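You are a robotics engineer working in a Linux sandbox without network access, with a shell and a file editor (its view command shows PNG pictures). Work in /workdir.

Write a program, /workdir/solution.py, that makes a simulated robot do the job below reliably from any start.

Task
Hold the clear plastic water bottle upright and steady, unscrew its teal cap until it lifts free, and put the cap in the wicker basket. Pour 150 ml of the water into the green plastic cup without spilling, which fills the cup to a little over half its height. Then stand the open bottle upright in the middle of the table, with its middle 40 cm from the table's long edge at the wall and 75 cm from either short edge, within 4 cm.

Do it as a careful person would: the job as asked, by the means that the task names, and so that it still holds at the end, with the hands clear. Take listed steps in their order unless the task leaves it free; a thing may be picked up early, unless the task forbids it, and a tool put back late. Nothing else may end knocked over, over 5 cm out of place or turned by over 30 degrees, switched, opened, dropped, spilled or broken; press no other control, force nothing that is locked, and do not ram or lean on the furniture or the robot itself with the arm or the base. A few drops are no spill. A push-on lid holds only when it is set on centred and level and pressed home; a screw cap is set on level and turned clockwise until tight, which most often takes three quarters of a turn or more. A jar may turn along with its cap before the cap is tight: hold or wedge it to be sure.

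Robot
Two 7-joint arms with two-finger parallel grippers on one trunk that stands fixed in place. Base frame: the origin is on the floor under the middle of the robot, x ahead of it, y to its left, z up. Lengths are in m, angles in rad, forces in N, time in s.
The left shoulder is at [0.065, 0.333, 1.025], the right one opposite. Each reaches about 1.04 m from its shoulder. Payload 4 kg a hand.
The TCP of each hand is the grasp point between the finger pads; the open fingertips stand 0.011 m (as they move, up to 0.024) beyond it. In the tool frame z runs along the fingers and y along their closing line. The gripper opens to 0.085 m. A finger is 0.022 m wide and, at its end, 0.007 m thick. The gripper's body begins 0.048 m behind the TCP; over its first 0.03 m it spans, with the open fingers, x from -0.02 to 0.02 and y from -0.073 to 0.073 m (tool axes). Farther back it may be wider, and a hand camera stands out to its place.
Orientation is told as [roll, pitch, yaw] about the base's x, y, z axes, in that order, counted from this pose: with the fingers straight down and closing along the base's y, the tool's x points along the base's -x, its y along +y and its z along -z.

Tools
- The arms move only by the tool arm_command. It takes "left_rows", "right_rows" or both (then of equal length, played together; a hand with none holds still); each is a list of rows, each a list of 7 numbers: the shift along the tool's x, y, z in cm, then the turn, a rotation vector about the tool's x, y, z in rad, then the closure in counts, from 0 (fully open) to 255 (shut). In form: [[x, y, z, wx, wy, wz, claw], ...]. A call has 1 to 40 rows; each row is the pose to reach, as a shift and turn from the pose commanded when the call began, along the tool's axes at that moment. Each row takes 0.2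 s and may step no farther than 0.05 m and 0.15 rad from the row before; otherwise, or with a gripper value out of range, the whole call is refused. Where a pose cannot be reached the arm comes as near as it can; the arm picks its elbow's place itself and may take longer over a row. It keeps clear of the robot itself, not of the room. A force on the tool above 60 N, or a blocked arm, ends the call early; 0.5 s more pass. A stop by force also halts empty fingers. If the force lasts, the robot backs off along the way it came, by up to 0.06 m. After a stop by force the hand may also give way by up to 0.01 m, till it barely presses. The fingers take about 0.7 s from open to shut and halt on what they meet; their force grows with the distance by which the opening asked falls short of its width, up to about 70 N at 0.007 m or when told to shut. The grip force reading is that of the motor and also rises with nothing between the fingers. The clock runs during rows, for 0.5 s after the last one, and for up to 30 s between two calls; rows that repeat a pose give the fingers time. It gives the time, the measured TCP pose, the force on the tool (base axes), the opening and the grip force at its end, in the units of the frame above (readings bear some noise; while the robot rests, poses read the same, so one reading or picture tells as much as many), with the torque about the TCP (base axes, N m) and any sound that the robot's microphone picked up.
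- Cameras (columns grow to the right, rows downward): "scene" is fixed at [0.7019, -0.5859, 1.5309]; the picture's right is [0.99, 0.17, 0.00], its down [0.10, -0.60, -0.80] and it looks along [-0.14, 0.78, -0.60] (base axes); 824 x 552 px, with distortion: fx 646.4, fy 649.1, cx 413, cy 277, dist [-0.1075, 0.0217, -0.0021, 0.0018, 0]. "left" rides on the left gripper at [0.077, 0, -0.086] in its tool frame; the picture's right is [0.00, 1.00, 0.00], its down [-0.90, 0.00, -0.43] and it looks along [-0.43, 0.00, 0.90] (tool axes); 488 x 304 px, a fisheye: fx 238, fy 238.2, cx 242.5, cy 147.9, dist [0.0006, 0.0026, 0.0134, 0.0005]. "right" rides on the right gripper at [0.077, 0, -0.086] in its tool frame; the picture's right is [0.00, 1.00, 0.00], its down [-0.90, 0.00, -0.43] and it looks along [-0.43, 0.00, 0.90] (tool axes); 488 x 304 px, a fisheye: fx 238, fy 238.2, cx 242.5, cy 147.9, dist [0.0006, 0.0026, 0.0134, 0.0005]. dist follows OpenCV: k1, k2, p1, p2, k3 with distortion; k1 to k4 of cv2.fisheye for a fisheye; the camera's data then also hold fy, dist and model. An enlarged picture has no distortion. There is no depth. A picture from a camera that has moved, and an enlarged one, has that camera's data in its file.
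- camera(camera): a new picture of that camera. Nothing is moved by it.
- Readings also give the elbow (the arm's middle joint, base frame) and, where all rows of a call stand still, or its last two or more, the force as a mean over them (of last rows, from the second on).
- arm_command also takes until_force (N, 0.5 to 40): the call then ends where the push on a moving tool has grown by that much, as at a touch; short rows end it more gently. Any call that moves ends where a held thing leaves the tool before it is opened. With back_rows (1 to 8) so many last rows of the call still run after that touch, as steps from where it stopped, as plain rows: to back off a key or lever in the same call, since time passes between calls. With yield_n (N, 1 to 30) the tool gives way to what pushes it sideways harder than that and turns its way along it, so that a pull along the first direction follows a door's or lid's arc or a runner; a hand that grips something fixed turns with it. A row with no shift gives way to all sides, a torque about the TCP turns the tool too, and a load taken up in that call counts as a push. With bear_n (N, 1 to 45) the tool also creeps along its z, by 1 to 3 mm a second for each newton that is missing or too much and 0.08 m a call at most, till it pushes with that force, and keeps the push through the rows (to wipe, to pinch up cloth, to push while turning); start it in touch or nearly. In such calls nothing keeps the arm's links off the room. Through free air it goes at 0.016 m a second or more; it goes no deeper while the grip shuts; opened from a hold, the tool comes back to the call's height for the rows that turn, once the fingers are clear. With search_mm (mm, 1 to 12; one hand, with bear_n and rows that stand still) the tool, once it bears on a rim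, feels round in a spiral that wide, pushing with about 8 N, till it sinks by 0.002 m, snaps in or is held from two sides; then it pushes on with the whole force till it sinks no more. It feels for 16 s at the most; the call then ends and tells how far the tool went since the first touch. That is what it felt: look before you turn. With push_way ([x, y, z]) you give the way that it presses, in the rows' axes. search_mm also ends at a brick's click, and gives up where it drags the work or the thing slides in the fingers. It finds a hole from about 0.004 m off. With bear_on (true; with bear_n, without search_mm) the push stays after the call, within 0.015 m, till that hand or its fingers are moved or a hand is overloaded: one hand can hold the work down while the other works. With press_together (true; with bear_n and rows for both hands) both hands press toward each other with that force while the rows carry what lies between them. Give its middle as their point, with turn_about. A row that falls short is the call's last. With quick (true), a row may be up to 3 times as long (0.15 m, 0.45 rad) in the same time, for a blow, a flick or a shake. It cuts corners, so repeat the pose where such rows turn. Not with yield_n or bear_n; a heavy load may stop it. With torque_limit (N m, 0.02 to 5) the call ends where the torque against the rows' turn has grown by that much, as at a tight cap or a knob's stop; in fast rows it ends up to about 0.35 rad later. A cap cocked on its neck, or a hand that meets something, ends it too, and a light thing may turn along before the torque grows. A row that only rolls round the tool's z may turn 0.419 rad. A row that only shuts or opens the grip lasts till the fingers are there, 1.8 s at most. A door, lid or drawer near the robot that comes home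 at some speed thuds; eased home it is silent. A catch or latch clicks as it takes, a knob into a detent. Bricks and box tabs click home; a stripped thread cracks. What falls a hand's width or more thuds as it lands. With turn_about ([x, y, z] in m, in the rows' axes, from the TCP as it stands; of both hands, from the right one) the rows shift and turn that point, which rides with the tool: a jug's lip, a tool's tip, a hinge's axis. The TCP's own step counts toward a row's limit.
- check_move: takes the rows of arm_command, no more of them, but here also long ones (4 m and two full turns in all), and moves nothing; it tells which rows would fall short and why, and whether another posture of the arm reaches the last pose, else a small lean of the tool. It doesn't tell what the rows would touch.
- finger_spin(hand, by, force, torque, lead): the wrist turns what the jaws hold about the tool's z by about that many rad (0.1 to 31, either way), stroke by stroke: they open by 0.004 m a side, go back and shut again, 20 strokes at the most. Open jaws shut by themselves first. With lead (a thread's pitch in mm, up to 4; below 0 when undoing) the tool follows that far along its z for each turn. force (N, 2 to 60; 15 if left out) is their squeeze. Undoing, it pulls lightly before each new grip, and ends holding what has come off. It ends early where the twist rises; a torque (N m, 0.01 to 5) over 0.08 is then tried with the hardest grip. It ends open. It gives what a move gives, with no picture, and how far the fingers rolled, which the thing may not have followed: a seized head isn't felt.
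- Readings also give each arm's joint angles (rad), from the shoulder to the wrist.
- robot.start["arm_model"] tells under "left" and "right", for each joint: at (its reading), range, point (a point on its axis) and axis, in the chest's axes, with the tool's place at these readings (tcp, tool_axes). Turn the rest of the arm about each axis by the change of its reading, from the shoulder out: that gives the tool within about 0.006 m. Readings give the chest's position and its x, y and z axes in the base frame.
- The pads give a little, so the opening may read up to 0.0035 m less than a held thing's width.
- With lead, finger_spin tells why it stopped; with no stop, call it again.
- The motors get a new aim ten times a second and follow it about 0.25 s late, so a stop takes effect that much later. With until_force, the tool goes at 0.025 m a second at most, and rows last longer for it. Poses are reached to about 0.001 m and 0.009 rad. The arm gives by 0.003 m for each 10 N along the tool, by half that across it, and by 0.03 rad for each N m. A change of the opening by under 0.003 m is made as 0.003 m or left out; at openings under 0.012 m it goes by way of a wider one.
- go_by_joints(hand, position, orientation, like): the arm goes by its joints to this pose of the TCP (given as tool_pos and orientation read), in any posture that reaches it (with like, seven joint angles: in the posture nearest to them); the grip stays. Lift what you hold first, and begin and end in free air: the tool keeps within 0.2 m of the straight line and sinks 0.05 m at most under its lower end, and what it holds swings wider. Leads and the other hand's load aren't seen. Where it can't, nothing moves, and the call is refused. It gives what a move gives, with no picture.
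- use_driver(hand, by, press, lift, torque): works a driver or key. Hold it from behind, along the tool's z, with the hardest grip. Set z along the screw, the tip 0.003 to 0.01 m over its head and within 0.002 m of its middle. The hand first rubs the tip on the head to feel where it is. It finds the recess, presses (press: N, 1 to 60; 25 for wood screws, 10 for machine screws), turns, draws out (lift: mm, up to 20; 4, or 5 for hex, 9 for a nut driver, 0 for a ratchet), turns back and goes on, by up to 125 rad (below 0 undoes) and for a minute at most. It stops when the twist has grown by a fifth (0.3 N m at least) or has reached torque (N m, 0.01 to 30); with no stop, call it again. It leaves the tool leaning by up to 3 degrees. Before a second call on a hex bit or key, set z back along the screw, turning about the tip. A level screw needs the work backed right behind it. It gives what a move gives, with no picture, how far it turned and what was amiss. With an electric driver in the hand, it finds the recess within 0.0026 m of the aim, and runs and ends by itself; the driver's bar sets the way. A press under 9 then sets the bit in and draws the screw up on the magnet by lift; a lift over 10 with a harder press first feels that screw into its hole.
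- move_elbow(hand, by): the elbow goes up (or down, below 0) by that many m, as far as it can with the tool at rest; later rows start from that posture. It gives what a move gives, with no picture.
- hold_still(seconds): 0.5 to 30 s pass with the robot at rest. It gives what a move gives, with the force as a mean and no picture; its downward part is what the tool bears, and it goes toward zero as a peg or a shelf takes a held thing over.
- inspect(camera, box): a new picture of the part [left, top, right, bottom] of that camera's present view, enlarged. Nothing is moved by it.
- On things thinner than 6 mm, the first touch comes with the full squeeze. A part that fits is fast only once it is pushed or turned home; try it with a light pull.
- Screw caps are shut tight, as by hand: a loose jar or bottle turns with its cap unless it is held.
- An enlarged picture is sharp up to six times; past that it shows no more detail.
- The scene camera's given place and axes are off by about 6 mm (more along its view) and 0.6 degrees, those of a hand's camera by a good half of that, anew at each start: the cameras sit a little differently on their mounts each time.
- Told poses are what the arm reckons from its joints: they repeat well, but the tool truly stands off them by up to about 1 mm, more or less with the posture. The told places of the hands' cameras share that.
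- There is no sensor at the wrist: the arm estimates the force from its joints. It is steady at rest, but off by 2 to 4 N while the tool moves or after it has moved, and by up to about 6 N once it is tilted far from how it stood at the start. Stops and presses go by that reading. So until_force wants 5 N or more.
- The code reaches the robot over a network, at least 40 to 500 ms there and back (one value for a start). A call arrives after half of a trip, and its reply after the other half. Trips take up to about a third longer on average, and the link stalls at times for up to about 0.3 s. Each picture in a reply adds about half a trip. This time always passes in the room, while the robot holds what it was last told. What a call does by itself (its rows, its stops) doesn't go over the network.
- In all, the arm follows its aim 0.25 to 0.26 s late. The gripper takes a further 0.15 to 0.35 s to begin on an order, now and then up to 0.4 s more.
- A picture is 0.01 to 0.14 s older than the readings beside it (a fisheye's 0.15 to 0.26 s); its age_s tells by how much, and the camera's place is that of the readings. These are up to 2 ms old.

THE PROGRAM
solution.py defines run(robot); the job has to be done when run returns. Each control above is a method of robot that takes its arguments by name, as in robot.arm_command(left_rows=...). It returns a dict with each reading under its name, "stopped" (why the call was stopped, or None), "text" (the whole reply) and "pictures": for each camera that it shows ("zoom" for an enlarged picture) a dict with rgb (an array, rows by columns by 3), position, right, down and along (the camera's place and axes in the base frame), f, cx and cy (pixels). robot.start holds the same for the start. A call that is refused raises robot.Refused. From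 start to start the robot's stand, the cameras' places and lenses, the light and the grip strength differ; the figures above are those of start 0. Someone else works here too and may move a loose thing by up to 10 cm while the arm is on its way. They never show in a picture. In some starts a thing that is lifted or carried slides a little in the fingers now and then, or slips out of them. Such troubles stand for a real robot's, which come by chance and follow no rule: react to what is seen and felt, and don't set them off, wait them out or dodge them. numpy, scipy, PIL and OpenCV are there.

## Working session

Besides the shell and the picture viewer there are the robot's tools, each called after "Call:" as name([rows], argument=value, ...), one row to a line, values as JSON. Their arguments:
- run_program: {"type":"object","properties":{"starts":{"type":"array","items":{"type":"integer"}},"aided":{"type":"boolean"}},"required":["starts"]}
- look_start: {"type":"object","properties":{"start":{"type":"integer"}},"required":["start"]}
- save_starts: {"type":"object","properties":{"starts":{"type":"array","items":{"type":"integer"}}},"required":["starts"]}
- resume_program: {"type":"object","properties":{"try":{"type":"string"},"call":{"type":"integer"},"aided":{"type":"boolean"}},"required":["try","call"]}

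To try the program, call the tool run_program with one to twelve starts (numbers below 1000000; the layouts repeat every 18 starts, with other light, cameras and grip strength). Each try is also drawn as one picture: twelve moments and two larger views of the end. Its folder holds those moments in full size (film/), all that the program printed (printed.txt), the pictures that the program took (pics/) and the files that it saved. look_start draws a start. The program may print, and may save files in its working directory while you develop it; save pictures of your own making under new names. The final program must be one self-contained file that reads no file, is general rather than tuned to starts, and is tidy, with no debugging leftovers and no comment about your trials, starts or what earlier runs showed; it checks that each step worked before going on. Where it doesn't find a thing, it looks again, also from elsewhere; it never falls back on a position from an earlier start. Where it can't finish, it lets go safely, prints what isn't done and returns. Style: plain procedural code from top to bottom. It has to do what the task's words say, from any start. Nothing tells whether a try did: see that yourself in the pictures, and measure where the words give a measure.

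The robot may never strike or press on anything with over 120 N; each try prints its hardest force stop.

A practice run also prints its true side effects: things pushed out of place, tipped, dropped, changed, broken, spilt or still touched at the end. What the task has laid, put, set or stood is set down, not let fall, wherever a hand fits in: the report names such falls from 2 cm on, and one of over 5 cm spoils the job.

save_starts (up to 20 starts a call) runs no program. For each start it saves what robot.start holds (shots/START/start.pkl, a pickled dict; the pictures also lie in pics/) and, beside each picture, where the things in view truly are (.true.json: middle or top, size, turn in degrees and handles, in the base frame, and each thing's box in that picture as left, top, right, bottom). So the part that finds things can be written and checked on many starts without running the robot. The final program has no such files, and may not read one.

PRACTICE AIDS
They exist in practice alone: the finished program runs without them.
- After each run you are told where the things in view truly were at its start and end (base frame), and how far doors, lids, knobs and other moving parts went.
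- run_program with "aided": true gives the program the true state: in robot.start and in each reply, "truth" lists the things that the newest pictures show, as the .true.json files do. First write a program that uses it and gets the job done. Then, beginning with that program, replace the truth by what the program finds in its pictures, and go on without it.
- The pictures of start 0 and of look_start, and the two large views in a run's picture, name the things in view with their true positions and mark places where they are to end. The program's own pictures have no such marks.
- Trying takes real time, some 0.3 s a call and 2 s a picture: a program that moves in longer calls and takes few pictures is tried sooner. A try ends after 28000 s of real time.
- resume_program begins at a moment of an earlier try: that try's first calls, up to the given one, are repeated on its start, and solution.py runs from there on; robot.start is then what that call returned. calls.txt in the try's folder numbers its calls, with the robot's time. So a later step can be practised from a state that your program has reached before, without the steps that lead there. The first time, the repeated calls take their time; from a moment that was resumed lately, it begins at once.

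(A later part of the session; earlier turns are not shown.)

```bash
cd /workdir; cat src/build.sh; wc -l src/*.py; cat src/a_head.py src/b_see.py
```

```text
cd /workdir/src
if [ "$1" = clean ]; then cat a_head.py b_see.py c_move.py d_steps.py > ../solution.py; else cat a_head.py b_see.py c_move.py d_steps.py z_debug.py > ../solution.py; fi
python3 -m py_compile ../solution.py && echo built
   90 src/a_head.py
  234 src/b_see.py
  182 src/c_move.py
  491 src/d_steps.py
   54 src/z_debug.py
 1051 total
"""Open the water bottle, put its cap in the basket, pour 150 ml into the cup, stand the bottle mid-table.

The right hand holds the bottle from the side. The left hand surveys the table, unscrews the cap
and then watches the water line in the cup. Lengths are in m and places in the base frame; the
place of a standing thing is the middle of its foot.
"""
import warnings

import cv2
import numpy as np
from scipy.ndimage import map_coordinates
from scipy.optimize import least_squares
from scipy.spatial.transform import Rotation

UP = np.array([0.0, 0.0, 1.0])
FINGERS_DOWN = np.diag([-1.0, 1.0, -1.0])
CAMERA_AT, CAMERA_PITCH = np.array([0.077, 0.0, -0.086]), 0.4457
SHOULDERS = {'left': np.array([0.065, 0.333, 1.025]), 'right': np.array([0.065, -0.333, 1.025])}
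WRIST_TO_TCP = 0.31

TABLE_LENGTH, TABLE_DEPTH = 1.5, 0.8
BOTTLE_RADIUS, BANDS = 0.0335, ((0.072, 0.081), (0.117, 0.128))
RING_HEIGHT, RING_RADII, MOUTH_HEIGHT, MOUTH_RADIUS = 0.2165, (0.0125, 0.016), 0.233, 0.0125
CAP_TOP, CAP_RADIUS = 0.236, 0.016
CUP_HEIGHT, RIM_RADIUS, CUP_INNER_RADIUS, CUP_TAPER, CUP_DEPTH = 0.0995, 0.0361, 0.0352, 0.088, 0.0965
BASKET_HALF, BASKET_HEIGHT = np.array([0.17, 0.11]), 0.11

# Lowest and highest hue (degrees), saturation and value.
COLOURS = {'teal': ((168, 0.45, 30), (202, 2, 999)), 'green': ((75, 0.33, 4), (155, 2, 999)),
           'wood': ((22, 0.64, 35), (52, 2, 999)), 'wicker': ((18, 0.2, 12), (55, 0.64, 999)),
           'finger': ((-99, -1, -99), (999, 0.3, 55))}

GRIP_HEIGHT, BOTTLE_CLOSURES = 0.10, (68, 64)
HOLD_YAWS = np.radians(np.arange(-45, 76, 30))
WANTED_ML = 150

state = {}


class Stuck(Exception):
    """A step cannot be finished."""


class Slipped(Stuck):
    """What a hand held has left its fingers."""


# ---------------------------------------------------------------- geometry

def unit(v):
    return v / np.linalg.norm(v, axis=-1, keepdims=True)


def heading(angle):
    """Level unit vectors at these angles from the base's x."""
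    return np.stack([np.cos(angle), np.sin(angle), np.zeros_like(angle)], -1)


def turned(axis, angle):
    return Rotation.from_rotvec(axis * angle).as_matrix()


def frame(z, x):
    """Axes with this z, and their x as near to the given one as can be."""
    z = unit(np.array(z, float))
    x = unit(x - z * np.dot(x, z))
    return np.c_[x, np.cross(z, x), z]


def grid(*ranges):
    return np.stack(np.meshgrid(*ranges, indexing='ij'), -1).reshape(-1, len(ranges))


def apart(a, b):
    """Level distance."""
    return np.linalg.norm((a - b)[..., :2], axis=-1)


def tool_pose(hand):
    reading = state['reading']
    axes = Rotation.from_euler('xyz', reading[hand + '_orientation']).as_matrix() @ FINGERS_DOWN
    return np.array(reading[hand + '_tool_pos']), axes


def viewing_pose(eye, target, top):
    """Tool pose that puts its camera at eye, looking at target, with the picture's top towards top."""
    axes = frame(target - eye, top) @ turned(np.array([0.0, 1.0, 0.0]), CAMERA_PITCH)
    return eye - axes @ CAMERA_AT, axes


# ---------------------------------------------------------------- finding things in pictures

def pixels(pic, points):
    v = (points - pic['position']) @ np.array([pic['right'], pic['down'], pic['along']]).T
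    depth = np.maximum(v[..., 2], 1e-3)
    x, y = v[..., 0] / depth, v[..., 1] / depth
    if pic.get('model') == 'fisheye':
        r = np.hypot(x, y) + 1e-9
        angle = np.arctan(r)
        scale = angle * np.polyval([*pic['dist'][::-1], 1], angle ** 2) / r
        x, y = x * scale, y * scale
    elif pic.get('dist') is not None:
        k1, k2, p1, p2, k3 = pic['dist']
        r2 = np.minimum(x * x + y * y, 2.0)
        scale = np.polyval([k3, k2, k1, 1], r2)
        x, y = (x * scale + 2 * p1 * x * y + p2 * (r2 + 2 * x * x),
                y * scale + 2 * p2 * x * y + p1 * (r2 + 2 * y * y))
    return np.stack([pic['f'] * x + pic['cx'], pic.get('fy', pic['f']) * y + pic['cy']], -1)


def sample(pic, image, points):
    """The image's values where these points show; 0 outside the picture."""
    uv = pixels(pic, points)
    return map_coordinates(image, [uv[..., 1], uv[..., 0]], order=1)


def smooth(pic, sigma=0.7):
    return cv2.GaussianBlur(pic['rgb'].astype(np.float32), (0, 0), sigma)


def colour(pic, name):
    """How much each pixel has the named colour, from 0 to 1."""
    hsv = cv2.cvtColor(smooth(pic), cv2.COLOR_RGB2HSV)
    low, high = np.array(COLOURS[name], np.float32)
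    return np.clip((np.minimum(hsv - low, high - hsv) / np.float32([12, 0.12, 8])).min(2) + 0.5, 0, 1)


def tealness(pic):
    red, green, blue = cv2.split(smooth(pic))
    return ((green + blue) / 2 - red) / 250


def fit_edges(pic, image, points, normals, axes, steps, first_reach=5):
    """The shift along axes that lays the points on edges where the image falls off along their normals."""
    shift = np.zeros(3)
    for step, reach in zip(steps, (first_reach, 5, 5)):
        shifts = shift + step * grid(*[np.arange(-reach, reach + 1)] * len(axes)) @ axes
        at, across = points + shifts[:, None], normals * max(step, 0.0006)
        score = np.clip(sample(pic, image, at - across) - sample(pic, image, at + across), -0.5, 0.5).mean(1)
        shift = shifts[score.argmax()]
    return shift, score.max()


def sight_axes(pic, point):
    """Two axes across the line of sight and a longer one along it, where a picture tells least."""
    return frame(point - pic['position'], np.array(pic['right'])).T * [[1], [1], [2.5]]


def find_mount(pic, hand):
    """Where a hand's camera truly sits (tool axes), from the edges of the open finger pads."""
    edges = [([-8, 42.5, 10.5], [8, 42.5, 10.5], [0, 0.7, -0.7]), ([-10.6, 42.7, -24], [-10.6, 42.7, 7], [0.7, 0.7, 0]),
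             ([11, 43.8, -24], [11, 43.8, 9], [0, -1, 0]), ([11, 49.3, -24], [11, 49.3, -3], [0, 1, 0]),
             ([11, 45, -26.4], [11, 49, -26.4], [0, 0, -1]), ([-11, 42.5, -25.9], [-11, 44, -25.9], [0, 0, 1])]
    points = np.concatenate([np.linspace(a, b, 8) for a, b, _ in edges]) / 1000
    normals = np.repeat([n for _, _, n in edges], 8, 0)
    points, normals = (np.r_[v, v * [1, -1, 1]] for v in (points, normals))
    tcp, axes = tool_pose(hand)
    shift, score = fit_edges(pic, np.log(smooth(pic).max(2) + 10), tcp + points @ axes.T, normals @ axes.T,
                             axes.T * [[1], [1], [1.4]], (0.0018, 0.0006, 0.0002))
    return axes.T @ (pic['position'] - shift - tcp) if score > 0.3 else None


def find_table(pic):
    """The middle of the table top, from its outline in a hand's picture and its known length."""
    mask = cv2.morphologyEx((colour(pic, 'wood') > 0.5).astype(np.uint8), cv2.MORPH_OPEN, np.ones((3, 3)))
    outlines = [c for c in cv2.findContours(mask, cv2.RETR_EXTERNAL, cv2.CHAIN_APPROX_NONE)[0]
                if cv2.contourArea(c) > 300]
    if not outlines:
        return None
    lens = np.array([[pic['f'], 0, pic['cx']], [0, pic['fy'], pic['cy']], [0, 0, 1]])
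    xy = cv2.fisheye.undistortPoints(np.concatenate(outlines).astype(float), lens, np.array(pic['dist'], float))[:, 0]
    rays = np.c_[xy, np.ones(len(xy))] @ np.array([pic['right'], pic['down'], pic['along']])
    middle, sides, _ = cv2.minAreaRect((rays[:, :2] / -rays[:, 2:]).astype(np.float32))
    height = TABLE_LENGTH / max(sides)
    if abs(min(sides) * height - TABLE_DEPTH) > 0.04:
        return None
    return pic['position'] + height * np.array([*middle, -1])


def places(near, step):
    """Places on the table to try: round near, or all over it."""
    middle, half = (state['table'], (TABLE_DEPTH / 2, TABLE_LENGTH / 2)) if near is None else (near, (0.13, 0.13))
    return middle + grid(*[np.arange(-h, h, step) for h in half], [0.0])


def find_round_thing(pic, name, parts, near, least):
    """Where an upright round thing stands. Each part is a weight and marks as (to the camera, aside, up)."""
    feet = places(near, 0.005)
    front = unit((pic['position'] - feet) * [1, 1, 0])
    axes = np.stack([front, np.cross(UP, front), np.broadcast_to(UP, front.shape)], 1)
    image = colour(pic, name)
    score = sum(weight * sample(pic, image, feet[:, None] + marks @ axes).mean(1) for weight, marks in parts)
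    best = (score > score.max() - 0.03) & (apart(feet, feet[score.argmax()]) < 0.03)
    return feet[best].mean(0) if score.max() > least else None


def arc(radius, height, degrees, count):
    return radius * heading(np.radians(np.linspace(-degrees, degrees, count))) + height * UP


def find_cap(pic, near=None, height=CAP_TOP - 0.008):
    """The place under the cap, which is at this height over the table."""
    parts = [(1.0, arc(0.008, height, 144, 5)),
             (-1.0, np.r_[grid([0], [-0.026, 0.026], [height]), -arc(0.026, -height - 0.014, 70, 4),
                          arc(0.026, height - 0.018, 70, 4)])]
    return find_round_thing(pic, 'teal', parts, near, 0.85)


def find_loose_cap(pic, near=None):
    """The cap where it lies on the table or in the basket. The held bottle's own teal is blanked out first."""
    foot = tool_pose('right')[0] - GRIP_HEIGHT * UP
    outline = pixels(pic, foot + np.r_[arc(0.045, 0.05, 180, 13), arc(0.035, CAP_TOP, 180, 13)])
    rgb = cv2.fillConvexPoly(pic['rgb'].copy(), cv2.convexHull(outline.astype(np.int32)), (0, 0, 0))
    return find_cap(dict(pic, rgb=rgb), near, 0.009)


def find_bottle(pic, near=None):
    """The bottle by the two teal bands of its label; from afar or above, by its cap."""
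    low, high = np.mean(BANDS, 1)
    parts = [(0.5, arc(BOTTLE_RADIUS, low, 40, 5)), (0.5, arc(BOTTLE_RADIUS, high, 40, 5)),
             (-1.0, arc(BOTTLE_RADIUS, (low + high) / 2, 50, 5)), (-0.7, arc(BOTTLE_RADIUS, low - 0.02, 50, 3)),
             (-0.7, grid([0], [-0.043, 0.043], [low, high]))]
    foot = find_round_thing(pic, 'teal', parts, near, 0.6)
    if foot is None and state['capped'] and pic['position'][2] > state['table'][2] + 2 * CAP_TOP:
        return find_cap(pic, near)
    return foot


def find_cup(pic, near=None):
    parts = [(0.5, arc(0.03, CUP_HEIGHT, 150, 6)), (0.5, np.r_[arc(0.025, 0.01, 70, 3), arc(0.028, 0.05, 80, 3)]),
             (-1.0, np.r_[-arc(0.045, -CUP_HEIGHT, 90, 5), arc(0.041, 0, 70, 3), arc(0.043, 0.05, 90, 2)])]
    return find_round_thing(pic, 'green', parts, near, 0.6)


def find_basket(pic, near=None):
    """The basket's place and the angle of its long side. Parts out of view, or behind fingers or cap, don't count."""
    wicker = cv2.morphologyEx(colour(pic, 'wicker'), cv2.MORPH_CLOSE, np.ones((3, 3)))
    shown = 1 - cv2.dilate(np.maximum(colour(pic, 'finger'), colour(pic, 'teal')), None)
    image = cv2.blur((2 * wicker - 1) * shown, (3, 3))
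    cells = state['table'] + 0.01 * grid(np.arange(-60, 61), np.arange(-90, 91), [0]).reshape(121, 181, 3)
    rim, floor = (sample(pic, image, cells + height * UP) for height in (BASKET_HEIGHT, 0.01))
    offsets = 0.01 * grid(np.arange(-22, 23), np.arange(-22, 23), [0]).reshape(45, 45, 3)
    possible = (abs(cells - state['table'])[..., :2] < [TABLE_DEPTH / 2 - 0.05, TABLE_LENGTH / 2 - 0.05]).all(-1)
    if near is not None:
        possible &= apart(cells, near) < 0.15
    best = (0.3, None)
    for angle in np.radians(np.arange(-90, 90, 5)):
        beyond = (abs(offsets @ turned(UP, angle))[..., :2] - BASKET_HALF).max(-1)
        top, foot, around = (np.float32(m / m.sum()) for m in (beyond < 0, beyond < -0.035, abs(beyond - 0.025) < 0.015))
        parts = ((rim, top), (np.minimum(floor, 0), foot), (-np.maximum(rim, 0) / 4, around))
        score = possible * sum(cv2.filter2D(layer, -1, shape) for layer, shape in parts)
        if score.max() > best[0]:
            best = score.max(), np.r_[cells[np.unravel_index(score.argmax(), score.shape)], angle]
    return best[1]


def fit_label(pic, foot):
    """The upright bottle's foot, exactly, from a close view of the label's bands."""
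    facing = frame(UP, pic['position'] - foot)
    points, normals = [], []
    for low, high in BANDS:
        ends = arc(BOTTLE_RADIUS, 0, np.degrees(np.arccos(BOTTLE_RADIUS / apart(pic['position'], foot))), 2)
        points += [arc(BOTTLE_RADIUS, low, 65, 9), arc(BOTTLE_RADIUS, high, 65, 9)]
        normals += [np.tile(-UP, (9, 1)), np.tile(UP, (9, 1))]
        points += [ends + height * UP for height in np.linspace(low + 0.002, high - 0.002, 4)]
        normals += [unit(ends)] * 4
    points.append(-arc(BOTTLE_RADIUS, -BANDS[1][1], 65, 9))
    normals.append(np.tile(UP, (9, 1)))
    shift, score = fit_edges(pic, tealness(pic), foot + np.concatenate(points) @ facing.T,
                             np.concatenate(normals) @ facing.T, sight_axes(pic, foot + 0.1 * UP),
                             (0.003, 0.001, 0.0003))
    return foot + shift, score


def fit_cap(pic, top):
    """The middle of the cap's bright top face, seen from above."""
    rim = arc(CAP_RADIUS, 0, 175, 36)
    shift, score = fit_edges(pic, tealness(pic), top + rim, unit(rim), sight_axes(pic, top), (0.003, 0.001, 0.0003))
    return top + shift, score


def fit_rim(pic, rim):
    """The middle of the cup's rim, from its bright crest; the crest's size gives the distance."""
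    image, out = smooth(pic)[..., 1], heading(np.linspace(0, 2 * np.pi, 120, endpoint=False))
    design = np.c_[out[:, :2], np.ones(len(out))]
    for reach in (0.009, 0.005, 0.003, 0.003):
        offsets = np.arange(-reach, reach, 0.0001)
        values = sample(pic, image, rim + out[:, None] * (RIM_RADIUS + offsets)[:, None])
        crest = np.minimum(values[:, 10:-10] - values[:, :-20], values[:, 10:-10] - values[:, 20:])
        found = offsets[10:-10][crest.argmax(1)]
        fit = least_squares(lambda x: design @ x - found, np.zeros(3), loss='cauchy', f_scale=0.0004)
        dx, dy, wider = fit.x
        rim = pic['position'] + (rim + [dx, dy, 0] - pic['position']) * RIM_RADIUS / (RIM_RADIUS + wider)
    return rim, np.mean(abs(fit.fun) < 0.0005)


def fit_ring(pic):
    """The place of the bottle's neck ring in the right hand's axes; it lies in the plane between the pads."""
    tcp, axes = tool_pose('right')
    out = np.tile(np.roll(arc(1, 0, 172, 24), 1, axis=1), (2, 1))
    points = state['ring'] + out * np.repeat(RING_RADII, 24)[:, None]
    shift, score = fit_edges(pic, tealness(pic), tcp + points @ axes.T, out * np.repeat([-1, 1], 24)[:, None] @ axes.T,
                             axes.T[[0, 2]], (0.002, 0.0007, 0.0003), first_reach=22)
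    return state['ring'] + axes.T @ shift, score


def water_in_cup(pic, rim):
    """Millilitres in the cup, from where the far wall's green gives way to the water's grey; 0 if none shows."""
    red, green, blue = cv2.split(smooth(pic, 1.0))
    image = np.clip((green - red) / (red + green + blue + 10), 0, 0.22)
    far_side = arc(1, 0, 65, 27) @ frame(UP, rim - pic['position']).T
    depths = np.arange(0.015, CUP_DEPTH, 0.0002)[:, None, None]
    wall = rim + (CUP_INNER_RADIUS - CUP_TAPER * depths) * far_side - depths * UP
    sight = pic['position'] - wall
    shown = apart(wall + sight * depths / sight[..., 2:], rim) < CUP_INNER_RADIUS - 0.0015
    profile = np.array([np.median(row[ok]) for row, ok in zip(sample(pic, image, wall), shown) if ok.sum() > 8])
    step = np.convolve(profile, np.repeat([-1, 1], 8) / 8, 'valid')
    if step.max() < 0.05:
        return 0.0
    depth = depths[step.argmax() + 8].item() - 0.0001
    top, bottom = CUP_INNER_RADIUS - CUP_TAPER * depth, CUP_INNER_RADIUS - CUP_TAPER * CUP_DEPTH
    return 1e6 * np.pi / 3 * (CUP_DEPTH - depth) * (top * top + top * bottom + bottom * bottom)
```

```bash
cd /workdir; cat src/c_move.py
```

```text
# ---------------------------------------------------------------- moving and looking

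def reading(hand, name):
    return state['reading'][hand + '_' + name]


def play(robot, hand, rows, **options):
    """Runs rows of shift (m) and turn in the tool's axes. Tells whether a force or torque ended them."""
    rows = [[*(100 * np.array(row[:3], float)).tolist(), *map(float, row[3:]), state['claw'][hand]] for row in rows]
    state['reading'] = robot.arm_command(**{hand + '_rows': rows}, **options)
    stopped = state['reading']['stopped']
    if stopped and 'left the tool' in stopped:
        raise Slipped(f'the {hand} hand lost its hold')
    if stopped and not options:
        raise Stuck(f'the {hand} arm was {stopped}')
    return bool(stopped)


def follow(robot, hand, poses, **options):
    for first in range(0, len(poses), 40):
        tcp, axes = tool_pose(hand)
        rows = [[*axes.T @ (p - tcp), *Rotation.from_matrix(axes.T @ a).as_rotvec()] for p, a in poses[first:first + 40]]
        if play(robot, hand, rows, **options):
            return True
    return False


def line(start, end, step, turn, ease=True):
    """Poses from start to end, at most step and turn apart."""
    rotation = Rotation.from_matrix(end[1] @ start[1].T).as_rotvec()
    length = max(np.linalg.norm(end[0] - start[0]) / step, np.linalg.norm(rotation) / turn, 0.1)
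    shares = np.linspace(0, 1, int(np.ceil(length * (1.5 if ease else 1))) + 1)[1:]
    shares = shares ** 2 * (3 - 2 * shares) if ease else shares
    return [(start[0] + s * (end[0] - start[0]), turned(rotation, s) @ start[1]) for s in shares]


def move(robot, hand, position, axes=None, step=0.04, turn=0.13, within=0.01):
    start = tool_pose(hand)
    follow(robot, hand, line(start, (position, start[1] if axes is None else axes), step, turn))
    if np.linalg.norm(tool_pose(hand)[0] - position) > within:
        raise Stuck(f'the {hand} hand cannot reach {np.round(position, 2)}')


def rise(robot, hand, height, **options):
    """Straight up, till the TCP is at least this high over the table."""
    tcp = tool_pose(hand)[0]
    if tcp[2] < state['table'][2] + height - 0.002:
        move(robot, hand, np.r_[tcp[:2], state['table'][2] + height], **options)


def feel(robot, hand, position, force):
    """Moves slowly towards the position, and tells whether the hand touched something on the way."""
    start = tool_pose(hand)
    return follow(robot, hand, line(start, (position, start[1]), 0.003, 1, ease=False), until_force=force)


def roll(robot, hand, angle):
    for _ in range(2):
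        play(robot, hand, [[0, 0, 0, 0, 0, a] for a in np.linspace(0, angle / 2, 6)[1:]])


def grip(robot, hand, claw):
    """Sets the closure and gives the grip force. Letting go on purpose is no slip."""
    state['claw'][hand] = int(claw)
    state['reading'] = robot.arm_command(**{hand + '_rows': [[0, 0, 0, 0, 0, 0, int(claw)]] * 2})
    return reading(hand, 'gripper_force')


def wait(robot, seconds):
    state['reading'] = robot.hold_still(seconds=seconds)


def change_posture(robot, hand, position, axes, like):
    """Goes to the pose with the joints near like. Where that is refused, it goes half the way by rows first."""
    with warnings.catch_warnings():
        warnings.simplefilter('ignore')
        orientation = Rotation.from_matrix(axes @ FINGERS_DOWN).as_euler('xyz')
    target = dict(hand=hand, position=np.array(position, float).tolist(), orientation=orientation.tolist())
    for _ in range(3):
        try:
            state['reading'] = robot.go_by_joints(**target, like=like)
            break
        except robot.Refused:
            way = line(tool_pose(hand), (np.array(position), axes), 0.04, 0.13)
            follow(robot, hand, way[:(len(way) + 1) // 2])
    else:
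        state['reading'] = robot.go_by_joints(**target)
    if state['reading']['stopped']:
        error = Slipped if 'left the tool' in state['reading']['stopped'] else Stuck
        raise error(f"the {hand} arm was {state['reading']['stopped']}")


def corrected(pic, camera):
    if camera not in state['mount']:
        return pic
    tcp, axes = tool_pose(camera)
    return dict(pic, position=tcp + axes @ state['mount'][camera])


def look(robot, camera):
    return corrected(robot.camera(camera=camera)['pictures'][camera], camera)


def zoom(robot, camera, pic, point, half):
    """An enlarged picture of what lies within half of this point, as pic shows it."""
    size = np.array(pic['rgb'].shape[1::-1])
    reach = min(half * pic['f'] / np.linalg.norm(point - pic['position']), size[1] / 2)
    middle = np.clip(pixels(pic, point), reach, size - reach)
    reply = robot.inspect(camera=camera, box=[int(v) for v in (*middle - reach, *middle + reach)])
    return corrected(reply['pictures']['zoom'], camera)


def survey_view(robot, aside=0.0):
    """Takes the left hand up to where its camera overlooks the table, and gives the picture."""
    if 'table' in state:
        rise(robot, 'left', 0.33, within=0.1)
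    eye = np.array([0.40, 0.2 + aside, 1.44])
    change_posture(robot, 'left', *viewing_pose(eye, eye + [0.32, -aside / 2, -0.65], np.array([1.0, 0, 1])),
                   like=[0.5, -0.3, -0.1, 1.6, 0.3, 1.2, -0.6])
    return look(robot, 'left')


def search(robot, name, find, pic, near=None):
    """Finds a thing in this picture; failing that, in new ones from other places."""
    found = find(pic, near)
    for aside in (0.0, 0.12, -0.12):
        if found is None:
            found = find(survey_view(robot, aside))
        if found is None and aside == 0:
            found = find(look(robot, 'scene'))
    if found is None:
        raise Stuck(f'the {name} is nowhere to be seen')
    return found


def glance(robot):
    """Notes where the cup and the basket are now, as far as the left camera shows them."""
    pic = look(robot, 'left')
    for name, find in (('cup', find_cup), ('basket', find_basket)):
        found = find(pic, state[name][:3])
        if found is not None:
            state[name] = found


# ---------------------------------------------------------------- where there is room

def in_basket(points):
    """Places in the basket's own axes."""
    return (points - state['basket'][:3]) @ turned(UP, state['basket'][3])


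def gap(points):
    """The level distance of places from cup and basket; below 0 within them."""
    beyond = abs(in_basket(points)[..., :2]) - BASKET_HALF
    to_basket = np.linalg.norm(np.maximum(beyond, 0), axis=-1) + np.minimum(beyond.max(-1), 0)
    return np.minimum(to_basket, apart(points, state['cup']) - RIM_RADIUS)


def room_for_hand(feet, along):
    """The gap to cup and basket of the right hand that holds the bottle at these feet, its fingers along."""
    outline = ((0.0, 0.058), (0.04, 0.073), (0.1, 0.073), (0.16, 0.073), (0.24, 0.055), (0.32, 0.055))
    return np.min([gap(feet - back * along) - radius for back, radius in outline], 0)


def right_reaches(feet, along):
    wrist = apart(feet - WRIST_TO_TCP * along, SHOULDERS['right'])
    return (wrist > 0.275) & (wrist < 0.69)


def left_reaches(points, along=-UP):
    return np.linalg.norm(points - WRIST_TO_TCP * along - SHOULDERS['left'], axis=-1) < 0.693


def best_hold(feet, cost):
    """Of these places for the bottle, the best one, and the way that the right fingers point there."""
    feet, along = feet[:, None], heading(HOLD_YAWS)
    total = cost[:, None] + 0.03 * abs(HOLD_YAWS - 0.3) - 3 * np.minimum(room_for_hand(feet, along), 0.03)
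    total += ~(right_reaches(feet, along) & right_reaches(feet - 0.12 * along, along))
    place, yaw = np.unravel_index(total.argmin(), total.shape)
    return feet[place, 0], along[yaw]
```

```bash
cd /workdir; cat src/d_steps.py
```

```text
# ---------------------------------------------------------------- the table and what is on it

def survey(robot):
    """Checks the hands' cameras against their fingers, then finds the table, bottle, cup and basket."""
    for hand in ('left', 'right'):
        if reading(hand, 'gripper_width') < 0.083:
            grip(robot, hand, 0)
        mount = find_mount(look(robot, hand), hand)
        if mount is None:
            roll(robot, hand, -0.8)
            mount = find_mount(look(robot, hand), hand)
        if mount is not None:
            state['mount'][hand] = mount
    for aside in (0.0, -0.12, 0.12):
        pic = survey_view(robot, aside)
        table = find_table(pic)
        if table is not None:
            break
    else:
        raise Stuck('the edges of the table are nowhere to be seen')
    state['table'] = table
    for name, find in (('bottle', find_bottle), ('cup', find_cup), ('basket', find_basket)):
        state[name] = search(robot, name, find, pic)
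    change_posture(robot, 'right', [0.49, 0.0, table[2] + 0.37], frame(heading(0.2), UP),
                   like=[0.6, 0.4, -0.4, 2.4, -0.6, -1.4, 0.3])


# ---------------------------------------------------------------- holding and carrying the bottle

def holds_bottle():
    return state['claw']['right'] > 0 and reading('right', 'gripper_force') > 3


def right_way():
    """The level way that the right fingers point."""
    return unit(tool_pose('right')[1][:, 2] * [1, 1, 0])


def bottle_stands(robot):
    """Whether the right camera shows the bottle standing on the table between the fingers. Notes its place."""
    foot, score = fit_label(look(robot, 'right'), np.r_[tool_pose('right')[0][:2], state['table'][2]])
    if score < 0.03 or abs(foot[2] - state['table'][2]) > 0.008:
        return False
    state['bottle'] = np.r_[foot[:2], state['table'][2]]
    return True


def approach_bottle(robot):
    """Brings the open right hand round the bottle, looking on the way. Gives up if something has moved."""
    foot, along = best_hold(state['bottle'][None], np.zeros(1))
    axes, room = frame(along, UP), room_for_hand(foot, along)
    rise(robot, 'right', 0.32, within=0.05)
    move(robot, 'right', foot - 0.12 * along + 0.32 * UP, axes, within=0.04)
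    for back, height in ((0.12, 0.17), (0.07, GRIP_HEIGHT)):
        move(robot, 'right', foot - back * along + height * UP, axes, within=0.04)
        glance(robot)
        pic = look(robot, 'right')
        state['bottle'] = search(robot, 'bottle', find_bottle, pic, foot)
        seen, score = fit_label(pic, state['bottle'])
        if apart(state['bottle'], foot) > 0.03 or score < 0.025 or room_for_hand(foot, along) < min(room - 0.02, 0.01):
            return False
        foot = state['bottle'] = seen
    state['table'][2] = foot[2]
    move(robot, 'right', foot - 0.06 * along + GRIP_HEIGHT * UP, step=0.015)
    move(robot, 'right', foot + GRIP_HEIGHT * UP, axes, step=0.015)
    return True


def take_bottle(robot):
    """Grips the standing bottle anew with the right hand, which may be round it already.

    The bottle is thin: the jaws close on it in one go, well centred, and then ease off so as not to crush it.
    """
    grip(robot, 'right', 0)
    round_it = tool_pose('right')[0][2] < state['table'][2] + GRIP_HEIGHT + 0.05
    for _ in range(5):
        if (round_it or approach_bottle(robot)) and bottle_stands(robot):
            break
        round_it = False
    else:
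        raise Stuck('the right hand did not get round the bottle')
    move(robot, 'right', state['bottle'] + GRIP_HEIGHT * UP, frame(right_way(), UP), step=0.01)
    for claw in BOTTLE_CLOSURES:
        grip(robot, 'right', claw)
    if not holds_bottle():
        raise Slipped('the right hand closed on nothing')
    state['ring'] = np.array([RING_HEIGHT - GRIP_HEIGHT, 0, 0])


def carry_bottle(robot, foot, along):
    """Carries the bottle upright to over this place: just clear of the table, or over cup and basket."""
    start, end = tool_pose('right'), (foot + GRIP_HEIGHT * UP, frame(along, UP))
    free = all(room_for_hand(p, a[:, 2]) > 0.01 for p, a in line(start, end, 0.02, 0.1))
    lift = 0.03 if free else BASKET_HEIGHT + 0.035
    rise(robot, 'right', GRIP_HEIGHT + lift, step=0.02, within=0.03)
    if holds_bottle():
        move(robot, 'right', end[0] + lift * UP, end[1], step=0.025, turn=0.08, within=0.03)
    if not holds_bottle():
        raise Slipped('the bottle has left the right hand')


def set_bottle_down(robot):
    """Lowers the bottle till it is seen to stand, or is felt twice at the same height."""
    tcp, standing = tool_pose('right')[0], state['table'][2] + GRIP_HEIGHT
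    state['bottle'] = np.r_[tcp[:2], state['table'][2]]
    if tcp[2] > standing + 0.05:
        move(robot, 'right', np.r_[tcp[:2], standing + 0.045], step=0.02)
    for _ in range(3):
        before = tool_pose('right')[0][2]
        touched = feel(robot, 'right', np.r_[tcp[:2], standing - 0.02], 5)
        if bottle_stands(robot) or touched and before - tool_pose('right')[0][2] < 0.006:
            return
    raise Stuck('the bottle did not meet the table')


def leave_bottle(robot):
    """Opens the right hand and draws it back from the standing bottle."""
    grip(robot, 'right', 0)
    move(robot, 'right', tool_pose('right')[0] - 0.12 * right_way(), step=0.02, within=0.05)


# ---------------------------------------------------------------- the cap

def holds_cap():
    return state['claw']['left'] == 255 and 0.012 < reading('left', 'gripper_width') < 0.04


def left_hand_over_table(robot):
    """Readies the left hand, fingers down, with its wrist in the middle of its travel."""
    rise(robot, 'left', 0.33, within=0.1)
    change_posture(robot, 'left', [0.45, 0.25, state['table'][2] + 0.42], frame(-UP, heading(0.0)),
                   like=[0.6, 0.3, 0.45, 1.1, -0.15, 1.8, -0.25])


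def bring_bottle_in_reach(robot):
    """Stands the bottle, in the right hand, where the left hand can come down on its cap."""
    if not holds_bottle():
        take_bottle(robot)
    if left_reaches(state['bottle'] + (CAP_TOP + 0.06) * UP):
        return
    feet = places(None, 0.01)
    feet = feet[left_reaches(feet + (CAP_TOP + 0.068) * UP) & (feet[:, 0] > state['table'][0] - TABLE_DEPTH / 2 + 0.11)]
    carry_bottle(robot, *best_hold(feet, apart(feet, state['bottle'])))
    set_bottle_down(robot)
    take_bottle(robot)


def sight_cap(robot):
    """The top of the cap, seen from two opposite sides, which winds the wrist up for the turn. Notes if it is gone."""
    top = state['bottle'] + CAP_TOP * UP
    left_hand_over_table(robot)
    move(robot, 'left', top + 0.06 * UP, within=0.02)
    seen = []
    for turn in (0, np.pi):
        if turn:
            roll(robot, 'left', turn)
        pic = zoom(robot, 'left', look(robot, 'left'), top, 0.04)
        middle, score = fit_cap(pic, top)
        if score < 0.12:
            return None
        if sample(pic, colour(pic, 'teal'), middle + arc(0.004, 0, 144, 5)).mean() < 0.2:
            state['capped'] = False
            return None
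        sight = middle - pic['position']
        seen.append(middle + sight * (top[2] - middle[2]) / sight[2])
    return np.mean(seen, 0) if apart(*seen) < 0.015 else None


def twist_cap_off(robot, top, press):
    """Grips the cap and gives it most of a turn. Tells whether it then lifts free and leaves the bottle standing."""
    axes = frame(-UP, tool_pose('left')[1][:, 0])
    grip(robot, 'left', 100)
    move(robot, 'left', top + 0.03 * UP, axes, step=0.01)
    move(robot, 'left', top + 0.01 * UP, axes, step=0.005)
    grip(robot, 'left', 255)
    if not holds_cap():
        return False
    play(robot, 'left', [[0, 0, 0, 0, 0, -max(a, 0)] for a in np.linspace(-0.25, 1.4, 34)], bear_n=press)
    play(robot, 'left', [[0, 0, 0, 0, 0, -a] for a in np.linspace(0.2, 4.4, 22)], bear_n=5)
    held_back = play(robot, 'left', [[0, 0, -z, 0, 0, 0] for z in np.linspace(0.002, 0.02, 10)], until_force=9)
    if not held_back and bottle_stands(robot):
        return True
    move(robot, 'left', top + 0.01 * UP, step=0.005)
    return False


def unscrew_cap(robot):
    """Takes the cap off while the right hand holds the bottle. Pressing down helps to keep the bottle from turning."""
    for press in (40, 45, 45, 45):
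        grip(robot, 'left', 0)
        rise(robot, 'left', 0.29, within=0.03)
        bring_bottle_in_reach(robot)
        top = sight_cap(robot)
        if top is not None and twist_cap_off(robot, top, press):
            state['capped'] = False
        if not state['capped']:
            return
    raise Stuck('the cap does not come off')


def come_over_basket(robot):
    """Brings the left hand to just over the basket's rim. Tells whether the basket's sides are still on either side."""
    foot, lengthwise = state['basket'][:3], heading(state['basket'][3])
    for back, height in ((0.11, 0.29), (0.035, 0.17)):
        move(robot, 'left', foot - back * lengthwise + height * UP, frame(-UP, lengthwise), within=0.03)
    seen = find_basket(look(robot, 'left'), foot)
    return seen is not None and abs(in_basket(seen[:3])[1]) < 0.022 and abs(seen[3] - state['basket'][3]) < 0.2


def lower_cap(robot):
    """Lowers the held cap till it rests on something. Gives the height of the TCP over the table."""
    if not feel(robot, 'left', np.r_[tool_pose('left')[0][:2], state['table'][2] + 0.01], 6):
        raise Stuck('the cap met nothing to lie on')
    return tool_pose('left')[0][2] - state['table'][2]


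def leave_cap(robot):
    grip(robot, 'left', 110)
    rise(robot, 'left', 0.18, within=0.03)
    grip(robot, 'left', 0)


def lay_cap_in_basket(robot):
    """Sets the held cap down on the basket's floor."""
    rise(robot, 'left', 0.29, step=0.015, within=0.1)
    roll(robot, 'left', -reading('left', 'joint angles')[6] - 0.25)
    for _ in range(4):
        if come_over_basket(robot) and lower_cap(robot) < 0.055:
            return leave_cap(robot)
        state['basket'] = search(robot, 'basket', find_basket, survey_view(robot), state['basket'][:3])
        left_hand_over_table(robot)
    raise Stuck('the basket does not stay in place')


def pick_up_cap(robot, cap):
    """Tries to take the cap up from the table, with the hand turned and leaning to keep clear of cup and basket."""
    ways = [frame(-UP - lean * heading(yaw), heading(yaw))
            for lean in (0, 0.6) for yaw in np.radians([0, 45, -45, 90, -90, 135, -135])]
    outline = grid([-0.02, 0.1], [-0.06, 0.06], [-0.1])
    room = [min(gap(cap + outline @ axes.T).min(), 0.03) * left_reaches(cap - 0.16 * axes[:, 2], axes[:, 2])
            for axes in ways]
    axes = ways[np.argmax(room)]
    if max(room) < 0.01:
        raise Stuck('the cap lies where the left hand cannot get at it')
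    grasp = 0.026 * UP - 0.02 * axes[:, 2] * [1, 1, 0]
    left_hand_over_table(robot)
    move(robot, 'left', cap + grasp - 0.13 * axes[:, 2], axes, within=0.03)
    seen = find_loose_cap(look(robot, 'left'), cap)
    if seen is None or apart(seen, cap) > 0.03:
        return
    grip(robot, 'left', 60)
    move(robot, 'left', seen + grasp - 0.12 * axes[:, 2], step=0.015)
    if not feel(robot, 'left', seen + grasp, 6):
        grip(robot, 'left', 255)
    move(robot, 'left', seen + grasp - 0.13 * axes[:, 2], step=0.02, within=0.03)


def lies_in_basket(cap):
    return cap is not None and (abs(in_basket(cap)[:2]) < BASKET_HALF).all()


def stow_cap(robot):
    """Lays the cap in the basket and sees that it lies there. If it has fallen elsewhere, the bottle makes way."""
    for _ in range(4):
        if holds_cap():
            lay_cap_in_basket(robot)
            if lies_in_basket(find_loose_cap(look(robot, 'left'), state['basket'][:3])):
                return
        grip(robot, 'left', 0)
        survey_view(robot)
        glance(robot)
        carry_bottle_to_cup(robot)
        cap = search(robot, 'cap', find_loose_cap, look(robot, 'left'))
        if lies_in_basket(cap):
            return
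        pick_up_cap(robot, cap)
    raise Stuck('the cap does not stay in the fingers')


# ---------------------------------------------------------------- pouring

def carry_bottle_to_cup(robot):
    """Carries the bottle to the right of the cup. Gives the way that the fingers point for pouring."""
    yaws = np.radians(np.arange(-40, 71, 5))
    along = heading(yaws)
    feet = state['cup'] - 0.125 * np.cross(UP, along)
    cost = abs(yaws - 0.25) + 9 * ~(right_reaches(feet, along) & right_reaches(feet - 0.03 * along, along))
    best = (cost + 9 * (room_for_hand(feet, along) < 0.005)).argmin()
    carry_bottle(robot, feet[best], along[best])
    return along[best]


def watch_cup(robot, along):
    """Sets the left camera opposite the bottle, looking down into the cup. Gives its picture."""
    toward = turned(UP, np.radians(105)) @ along
    target = state['cup'] + 0.08 * UP
    eye = target + 0.32 * (np.cos(np.radians(59)) * toward + np.sin(np.radians(59)) * UP)
    position, axes = viewing_pose(eye, target, turned(UP, np.radians(-70)) @ toward)
    move(robot, 'left', position + 0.08 * toward + 0.06 * UP, axes, within=0.06)
    move(robot, 'left', position, axes, within=0.04)
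    return look(robot, 'left')


def left_hand_aside(robot):
    rise(robot, 'left', 0.3, within=0.1)
    move(robot, 'left', np.array([0.45, 0.33, state['table'][2] + 0.42]), frame(-UP, heading(0.0)), within=0.1)


def beside_cup(along, tilt):
    """The right hand's pose, high beside the cup, with the bottle tipped towards it by this many degrees."""
    return (state['cup'] - 0.125 * np.cross(UP, along) + 0.17 * UP, turned(-along, np.radians(tilt)) @ frame(along, UP))


def pouring_pose(along, tilt):
    """The right hand's pose with the bottle's lip over the cup's middle, and shoulder and foot clear."""
    angle, ahead = np.radians(tilt), np.cross(UP, along)
    axes = turned(-along, angle) @ frame(along, UP)
    over = max(0.015, 0.015 + 0.045 / np.tan(angle), 0.07 + MOUTH_HEIGHT * np.cos(angle) - CUP_HEIGHT)
    lip = state['cup'] + 0.005 * ahead + (CUP_HEIGHT + over) * UP
    mouth = lip + MOUTH_RADIUS * (np.sin(angle) * UP - np.cos(angle) * ahead)
    return mouth - axes @ (state['ring'] + [MOUTH_HEIGHT - RING_HEIGHT, 0, 0]), axes


def tip(robot, along, tilts):
    follow(robot, 'right', [pouring_pose(along, tilt) for tilt in tilts])


def stand_upright(robot):
    """Takes the tipped bottle back from the cup and turns it upright."""
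    along, tilt = right_way(), np.degrees(np.arccos(np.clip(tool_pose('right')[1][2, 0], -1, 1)))
    if tilt > 75:
        tip(robot, along, np.linspace(tilt, 70, 12))
    if tilt > 62:
        move(robot, 'right', *beside_cup(along, 62), step=0.012, turn=0.04, within=0.03)
    if tilt > 5:
        move(robot, 'right', *beside_cup(along, 0), turn=0.07, within=0.03)


def inspect_cup(robot, pic):
    """Millilitres in the cup, or None if it has moved. Also notes how the bottle now sits in the fingers."""
    if not holds_bottle():
        raise Stuck('the bottle has left the right hand')
    rim = state['cup'] + CUP_HEIGHT * UP
    close = zoom(robot, 'left', pic, rim + 0.002 * UP, 0.06)
    seen, fit = fit_rim(close, rim)
    if fit < 0.4 or apart(seen, rim) > 0.008:
        return None
    ring, score = fit_ring(close)
    if score > 0.06 and np.linalg.norm(ring - state['ring']) > 0.003:
        state['ring'] = ring
    return water_in_cup(close, seen)


def line_up_with_cup(robot):
    """Brings the tipped bottle over the cup. Gives the way of the fingers and the left camera's picture."""
    for _ in range(4):
        left_hand_aside(robot)
        along, cup = carry_bottle_to_cup(robot), state['cup']
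        pic = watch_cup(robot, along)
        seen = find_cup(pic, cup)
        state['cup'] = search(robot, 'cup', find_cup, pic) if seen is None else seen
        if seen is None or apart(seen, cup) > 0.025:
            continue
        rim, fit = fit_rim(zoom(robot, 'left', pic, seen + 0.1 * UP, 0.07), seen + CUP_HEIGHT * UP)
        if fit < 0.4:
            continue
        state['cup'] = np.r_[rim[:2], state['table'][2]]
        move(robot, 'right', *beside_cup(along, 0), step=0.02, within=0.02)
        move(robot, 'right', *beside_cup(along, 62), turn=0.07)
        move(robot, 'right', *pouring_pose(along, 70), step=0.012, turn=0.04)
        if inspect_cup(robot, pic) is not None:
            return along, pic
        stand_upright(robot)
    raise Stuck('the bottle cannot be lined up with the cup')


def pour_most(robot, along, pic):
    """Tips the bottle for a thin, steady stream till the cup is nearly filled to the mark. Gives the last tilt."""
    tip(robot, along, np.linspace(70, 75, 5))
    tilt, before, then = 75, None, state['reading']['time_s']
    while tilt < 110:
        volume = inspect_cup(robot, pic)
        if volume is None:
            break
        period = max(state['reading']['time_s'] - then, 1)
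        flow = 0 if before is None else min(max(volume - before, 0) / period, 30 if before else 12)
        if volume + flow * (0.6 + period) > WANTED_ML - 5:
            break
        before, then = volume, state['reading']['time_s']
        wanted = np.clip((WANTED_ML - volume) / 4, 6, 14)
        tilt += np.clip(0.08 * (wanted - flow) + 0.03 * flow * period, -1.5, 1.0)
        tip(robot, along, [tilt])
    return tilt


def top_up(robot, along, pic, tilt):
    """Lets the water settle and adds short dashes till the amount is right. Gives the amount, if the cup stayed."""
    for dashes_left in range(6, -1, -1):
        tip(robot, along, [tilt - 3, tilt - 6, tilt - 7])
        wait(robot, 3)
        volume = inspect_cup(robot, pic)
        if volume is None or volume > WANTED_ML - 6 or tilt > 110 or not dashes_left:
            break
        tilt += min(WANTED_ML - volume, 30) / 30
        tip(robot, along, [*np.linspace(tilt - 7, tilt, 7)[1:], *[tilt] * 3])
    tip(robot, along, np.linspace(tilt - 7, 70, 10))
    wait(robot, 2)
    return volume


def pour(robot):
    for _ in range(3):
        if not holds_bottle():
            take_bottle(robot)
        along, pic = line_up_with_cup(robot)
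        volume = top_up(robot, along, pic, pour_most(robot, along, pic))
        stand_upright(robot)
        if volume is not None:
            break
    else:
        raise Stuck('the cup does not stay in view')
    left_hand_aside(robot)
    print(f'The cup holds about {volume:.0f} ml.')
    if abs(volume - WANTED_ML) > 15:
        print(f'Not done: the amount is not {WANTED_ML} ml.')


# ---------------------------------------------------------------- the whole job

def stand_bottle_in_the_middle(robot):
    for _ in range(3):
        if not holds_bottle():
            take_bottle(robot)
        feet = state['table'] + grid(*[np.arange(-0.02, 0.021, 0.01)] * 2, [0.0])
        feet = feet[apart(feet, state['table']) < 0.023]
        carry_bottle(robot, *best_hold(feet, apart(feet, state['table'])))
        set_bottle_down(robot)
        leave_bottle(robot)
        state['bottle'] = search(robot, 'bottle', find_bottle, look(robot, 'right'), state['bottle'])
        rise(robot, 'right', 0.3, within=0.1)
        if apart(state['bottle'], state['table']) < 0.035:
            return
    raise Stuck('the bottle does not stay in the middle of the table')


def free_left_hand(robot):
    if holds_cap() and not state['capped']:
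        lower_cap(robot)
        leave_cap(robot)
    grip(robot, 'left', 0)
    left_hand_aside(robot)


def free_right_hand(robot):
    if holds_bottle():
        stand_upright(robot)
        if not bottle_stands(robot):
            carry_bottle(robot, *best_hold(state['bottle'][None], np.zeros(1)))
            set_bottle_down(robot)
        leave_bottle(robot)
    grip(robot, 'right', 0)
    rise(robot, 'right', 0.3, within=0.1)


def attempt(robot, step):
    """Runs a step, anew if something slips. Tells whether it worked."""
    for _ in range(3):
        try:
            step(robot)
            return True
        except Slipped as why:
            print(f'Trouble: {why}.')
        except (Stuck, robot.Refused) as why:
            print(f'Trouble: {why}.')
            break
    return False


def run(robot):
    state.clear()
    state.update(reading=robot.start, claw={'left': 0, 'right': 0}, mount={}, capped=True)
    steps = [(survey, 'find the things'), (unscrew_cap, 'unscrew the cap'), (stow_cap, 'put the cap in the basket'),
             (pour, 'pour the water'), (stand_bottle_in_the_middle, 'stand the bottle in the middle of the table')]
    while steps and attempt(robot, steps[0][0]):
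        steps.pop(0)
    if not steps:
        return
    if 'table' in state:
        attempt(robot, free_left_hand)
        attempt(robot, free_right_hand)
    print('Not done:', '; '.join(words for _, words in steps) + '.')
```

```bash
cd /workdir; ls runs | tail -15; ls runs/060_start42; ls dev
```

```text
059_start30
059_start31
059_start37
060_start42
060_start43
060_start44
060_start45
060_start46
060_start47
060_start48
060_start49
060_start50
060_start51
060_start52
060_start53
calls.txt
d_001_find_mount.pkl
d_002_find_mount.pkl
d_004_find_basket.pkl
d_004_find_bottle.pkl
d_004_find_cap.pkl
d_004_find_cup.pkl
d_004_find_table.pkl
d_010_find_basket.pkl
d_010_find_cup.pkl
d_011_find_bottle.pkl
d_011_fit_label.pkl
d_013_find_basket.pkl
d_013_find_cup.pkl
d_014_find_bottle.pkl
d_014_fit_label.pkl
d_017_fit_label.pkl
d_024_fit_label.pkl
d_026_fit_label.pkl
d_033_fit_cap.pkl
d_037_fit_cap.pkl
d_045_fit_label.pkl
d_051_find_basket.pkl
d_057_find_cap.pkl
d_057_find_loose_cap.pkl
d_064_find_cup.pkl
d_065_fit_rim.pkl
d_069_fit_rim.pkl
d_069_fit_ring.pkl
d_069_water_in_cup.pkl
d_071_fit_rim.pkl
d_071_fit_ring.pkl
d_071_water_in_cup.pkl
d_073_fit_rim.pkl
d_073_fit_ring.pkl
d_073_water_in_cup.pkl
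d_075_fit_rim.pkl
d_075_fit_ring.pkl
d_075_water_in_cup.pkl
d_077_fit_rim.pkl
d_077_fit_ring.pkl
d_077_water_in_cup.pkl
d_079_fit_rim.pkl
d_079_fit_ring.pkl
d_079_water_in_cup.pkl
d_081_fit_rim.pkl
d_081_fit_ring.pkl
d_081_water_in_cup.pkl
d_083_fit_rim.pkl
d_083_fit_ring.pkl
d_083_water_in_cup.pkl
d_085_fit_rim.pkl
d_085_fit_ring.pkl
d_085_water_in_cup.pkl
d_087_fit_rim.pkl
d_087_fit_ring.pkl
d_087_water_in_cup.pkl
d_089_fit_rim.pkl
d_089_fit_ring.pkl
d_089_water_in_cup.pkl
d_091_fit_rim.pkl
d_091_fit_ring.pkl
d_091_water_in_cup.pkl
d_093_fit_rim.pkl
d_093_fit_ring.pkl
d_093_water_in_cup.pkl
d_095_fit_rim.pkl
d_095_fit_ring.pkl
d_095_water_in_cup.pkl
d_097_fit_rim.pkl
d_097_fit_ring.pkl
d_097_water_in_cup.pkl
d_099_fit_rim.pkl
d_099_fit_ring.pkl
d_099_water_in_cup.pkl
d_101_fit_rim.pkl
d_101_fit_ring.pkl
d_101_water_in_cup.pkl
d_103_fit_rim.pkl
d_103_fit_ring.pkl
d_103_water_in_cup.pkl
d_105_fit_rim.pkl
d_105_fit_ring.pkl
d_105_water_in_cup.pkl
d_107_fit_rim.pkl
d_107_fit_ring.pkl
d_107_water_in_cup.pkl
d_109_fit_rim.pkl
d_109_fit_ring.pkl
d_109_water_in_cup.pkl
d_111_fit_rim.pkl
d_111_fit_ring.pkl
d_111_water_in_cup.pkl
d_113_fit_rim.pkl
d_113_fit_ring.pkl
d_113_water_in_cup.pkl
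d_116_fit_rim.pkl
d_116_fit_ring.pkl
d_116_water_in_cup.pkl
d_120_fit_rim.pkl
d_120_fit_ring.pkl
d_120_water_in_cup.pkl
d_131_fit_label.pkl
d_134_find_bottle.pkl
film
film.png
log.txt
pics
printed.txt
solution.py
bot.py
botlev.py
cal.py
cal2.py
cal3.py
col.py
counter
cupcal.py
cupcal2.py
e1.py
e2.py
e3.py
e4.py
e5.py
e6.py
e7.py
e8.py
e9.py
fing.py
go.py
gs.py
k2.py
k3.py
kin.py
lib0.py
mk3.sh
mk5.sh
mont.py
seq.py
short.py
src_v1
summ.py
t1.py
t2.py
t3.py
tb.py
tb2.py
tb3.py
tb4.py
tc.py
tm.py
tm2.py
tr.py
tw.py
util.py
view.py
x1.py
x10.py
x11.py
x12.py
x13.py
x14.py
x15.py
x16.py
x17.py
x3.py
x4.py
x5.py
x6.py
x7.py
x8.py
x9.py
y1.py
y2.py
```

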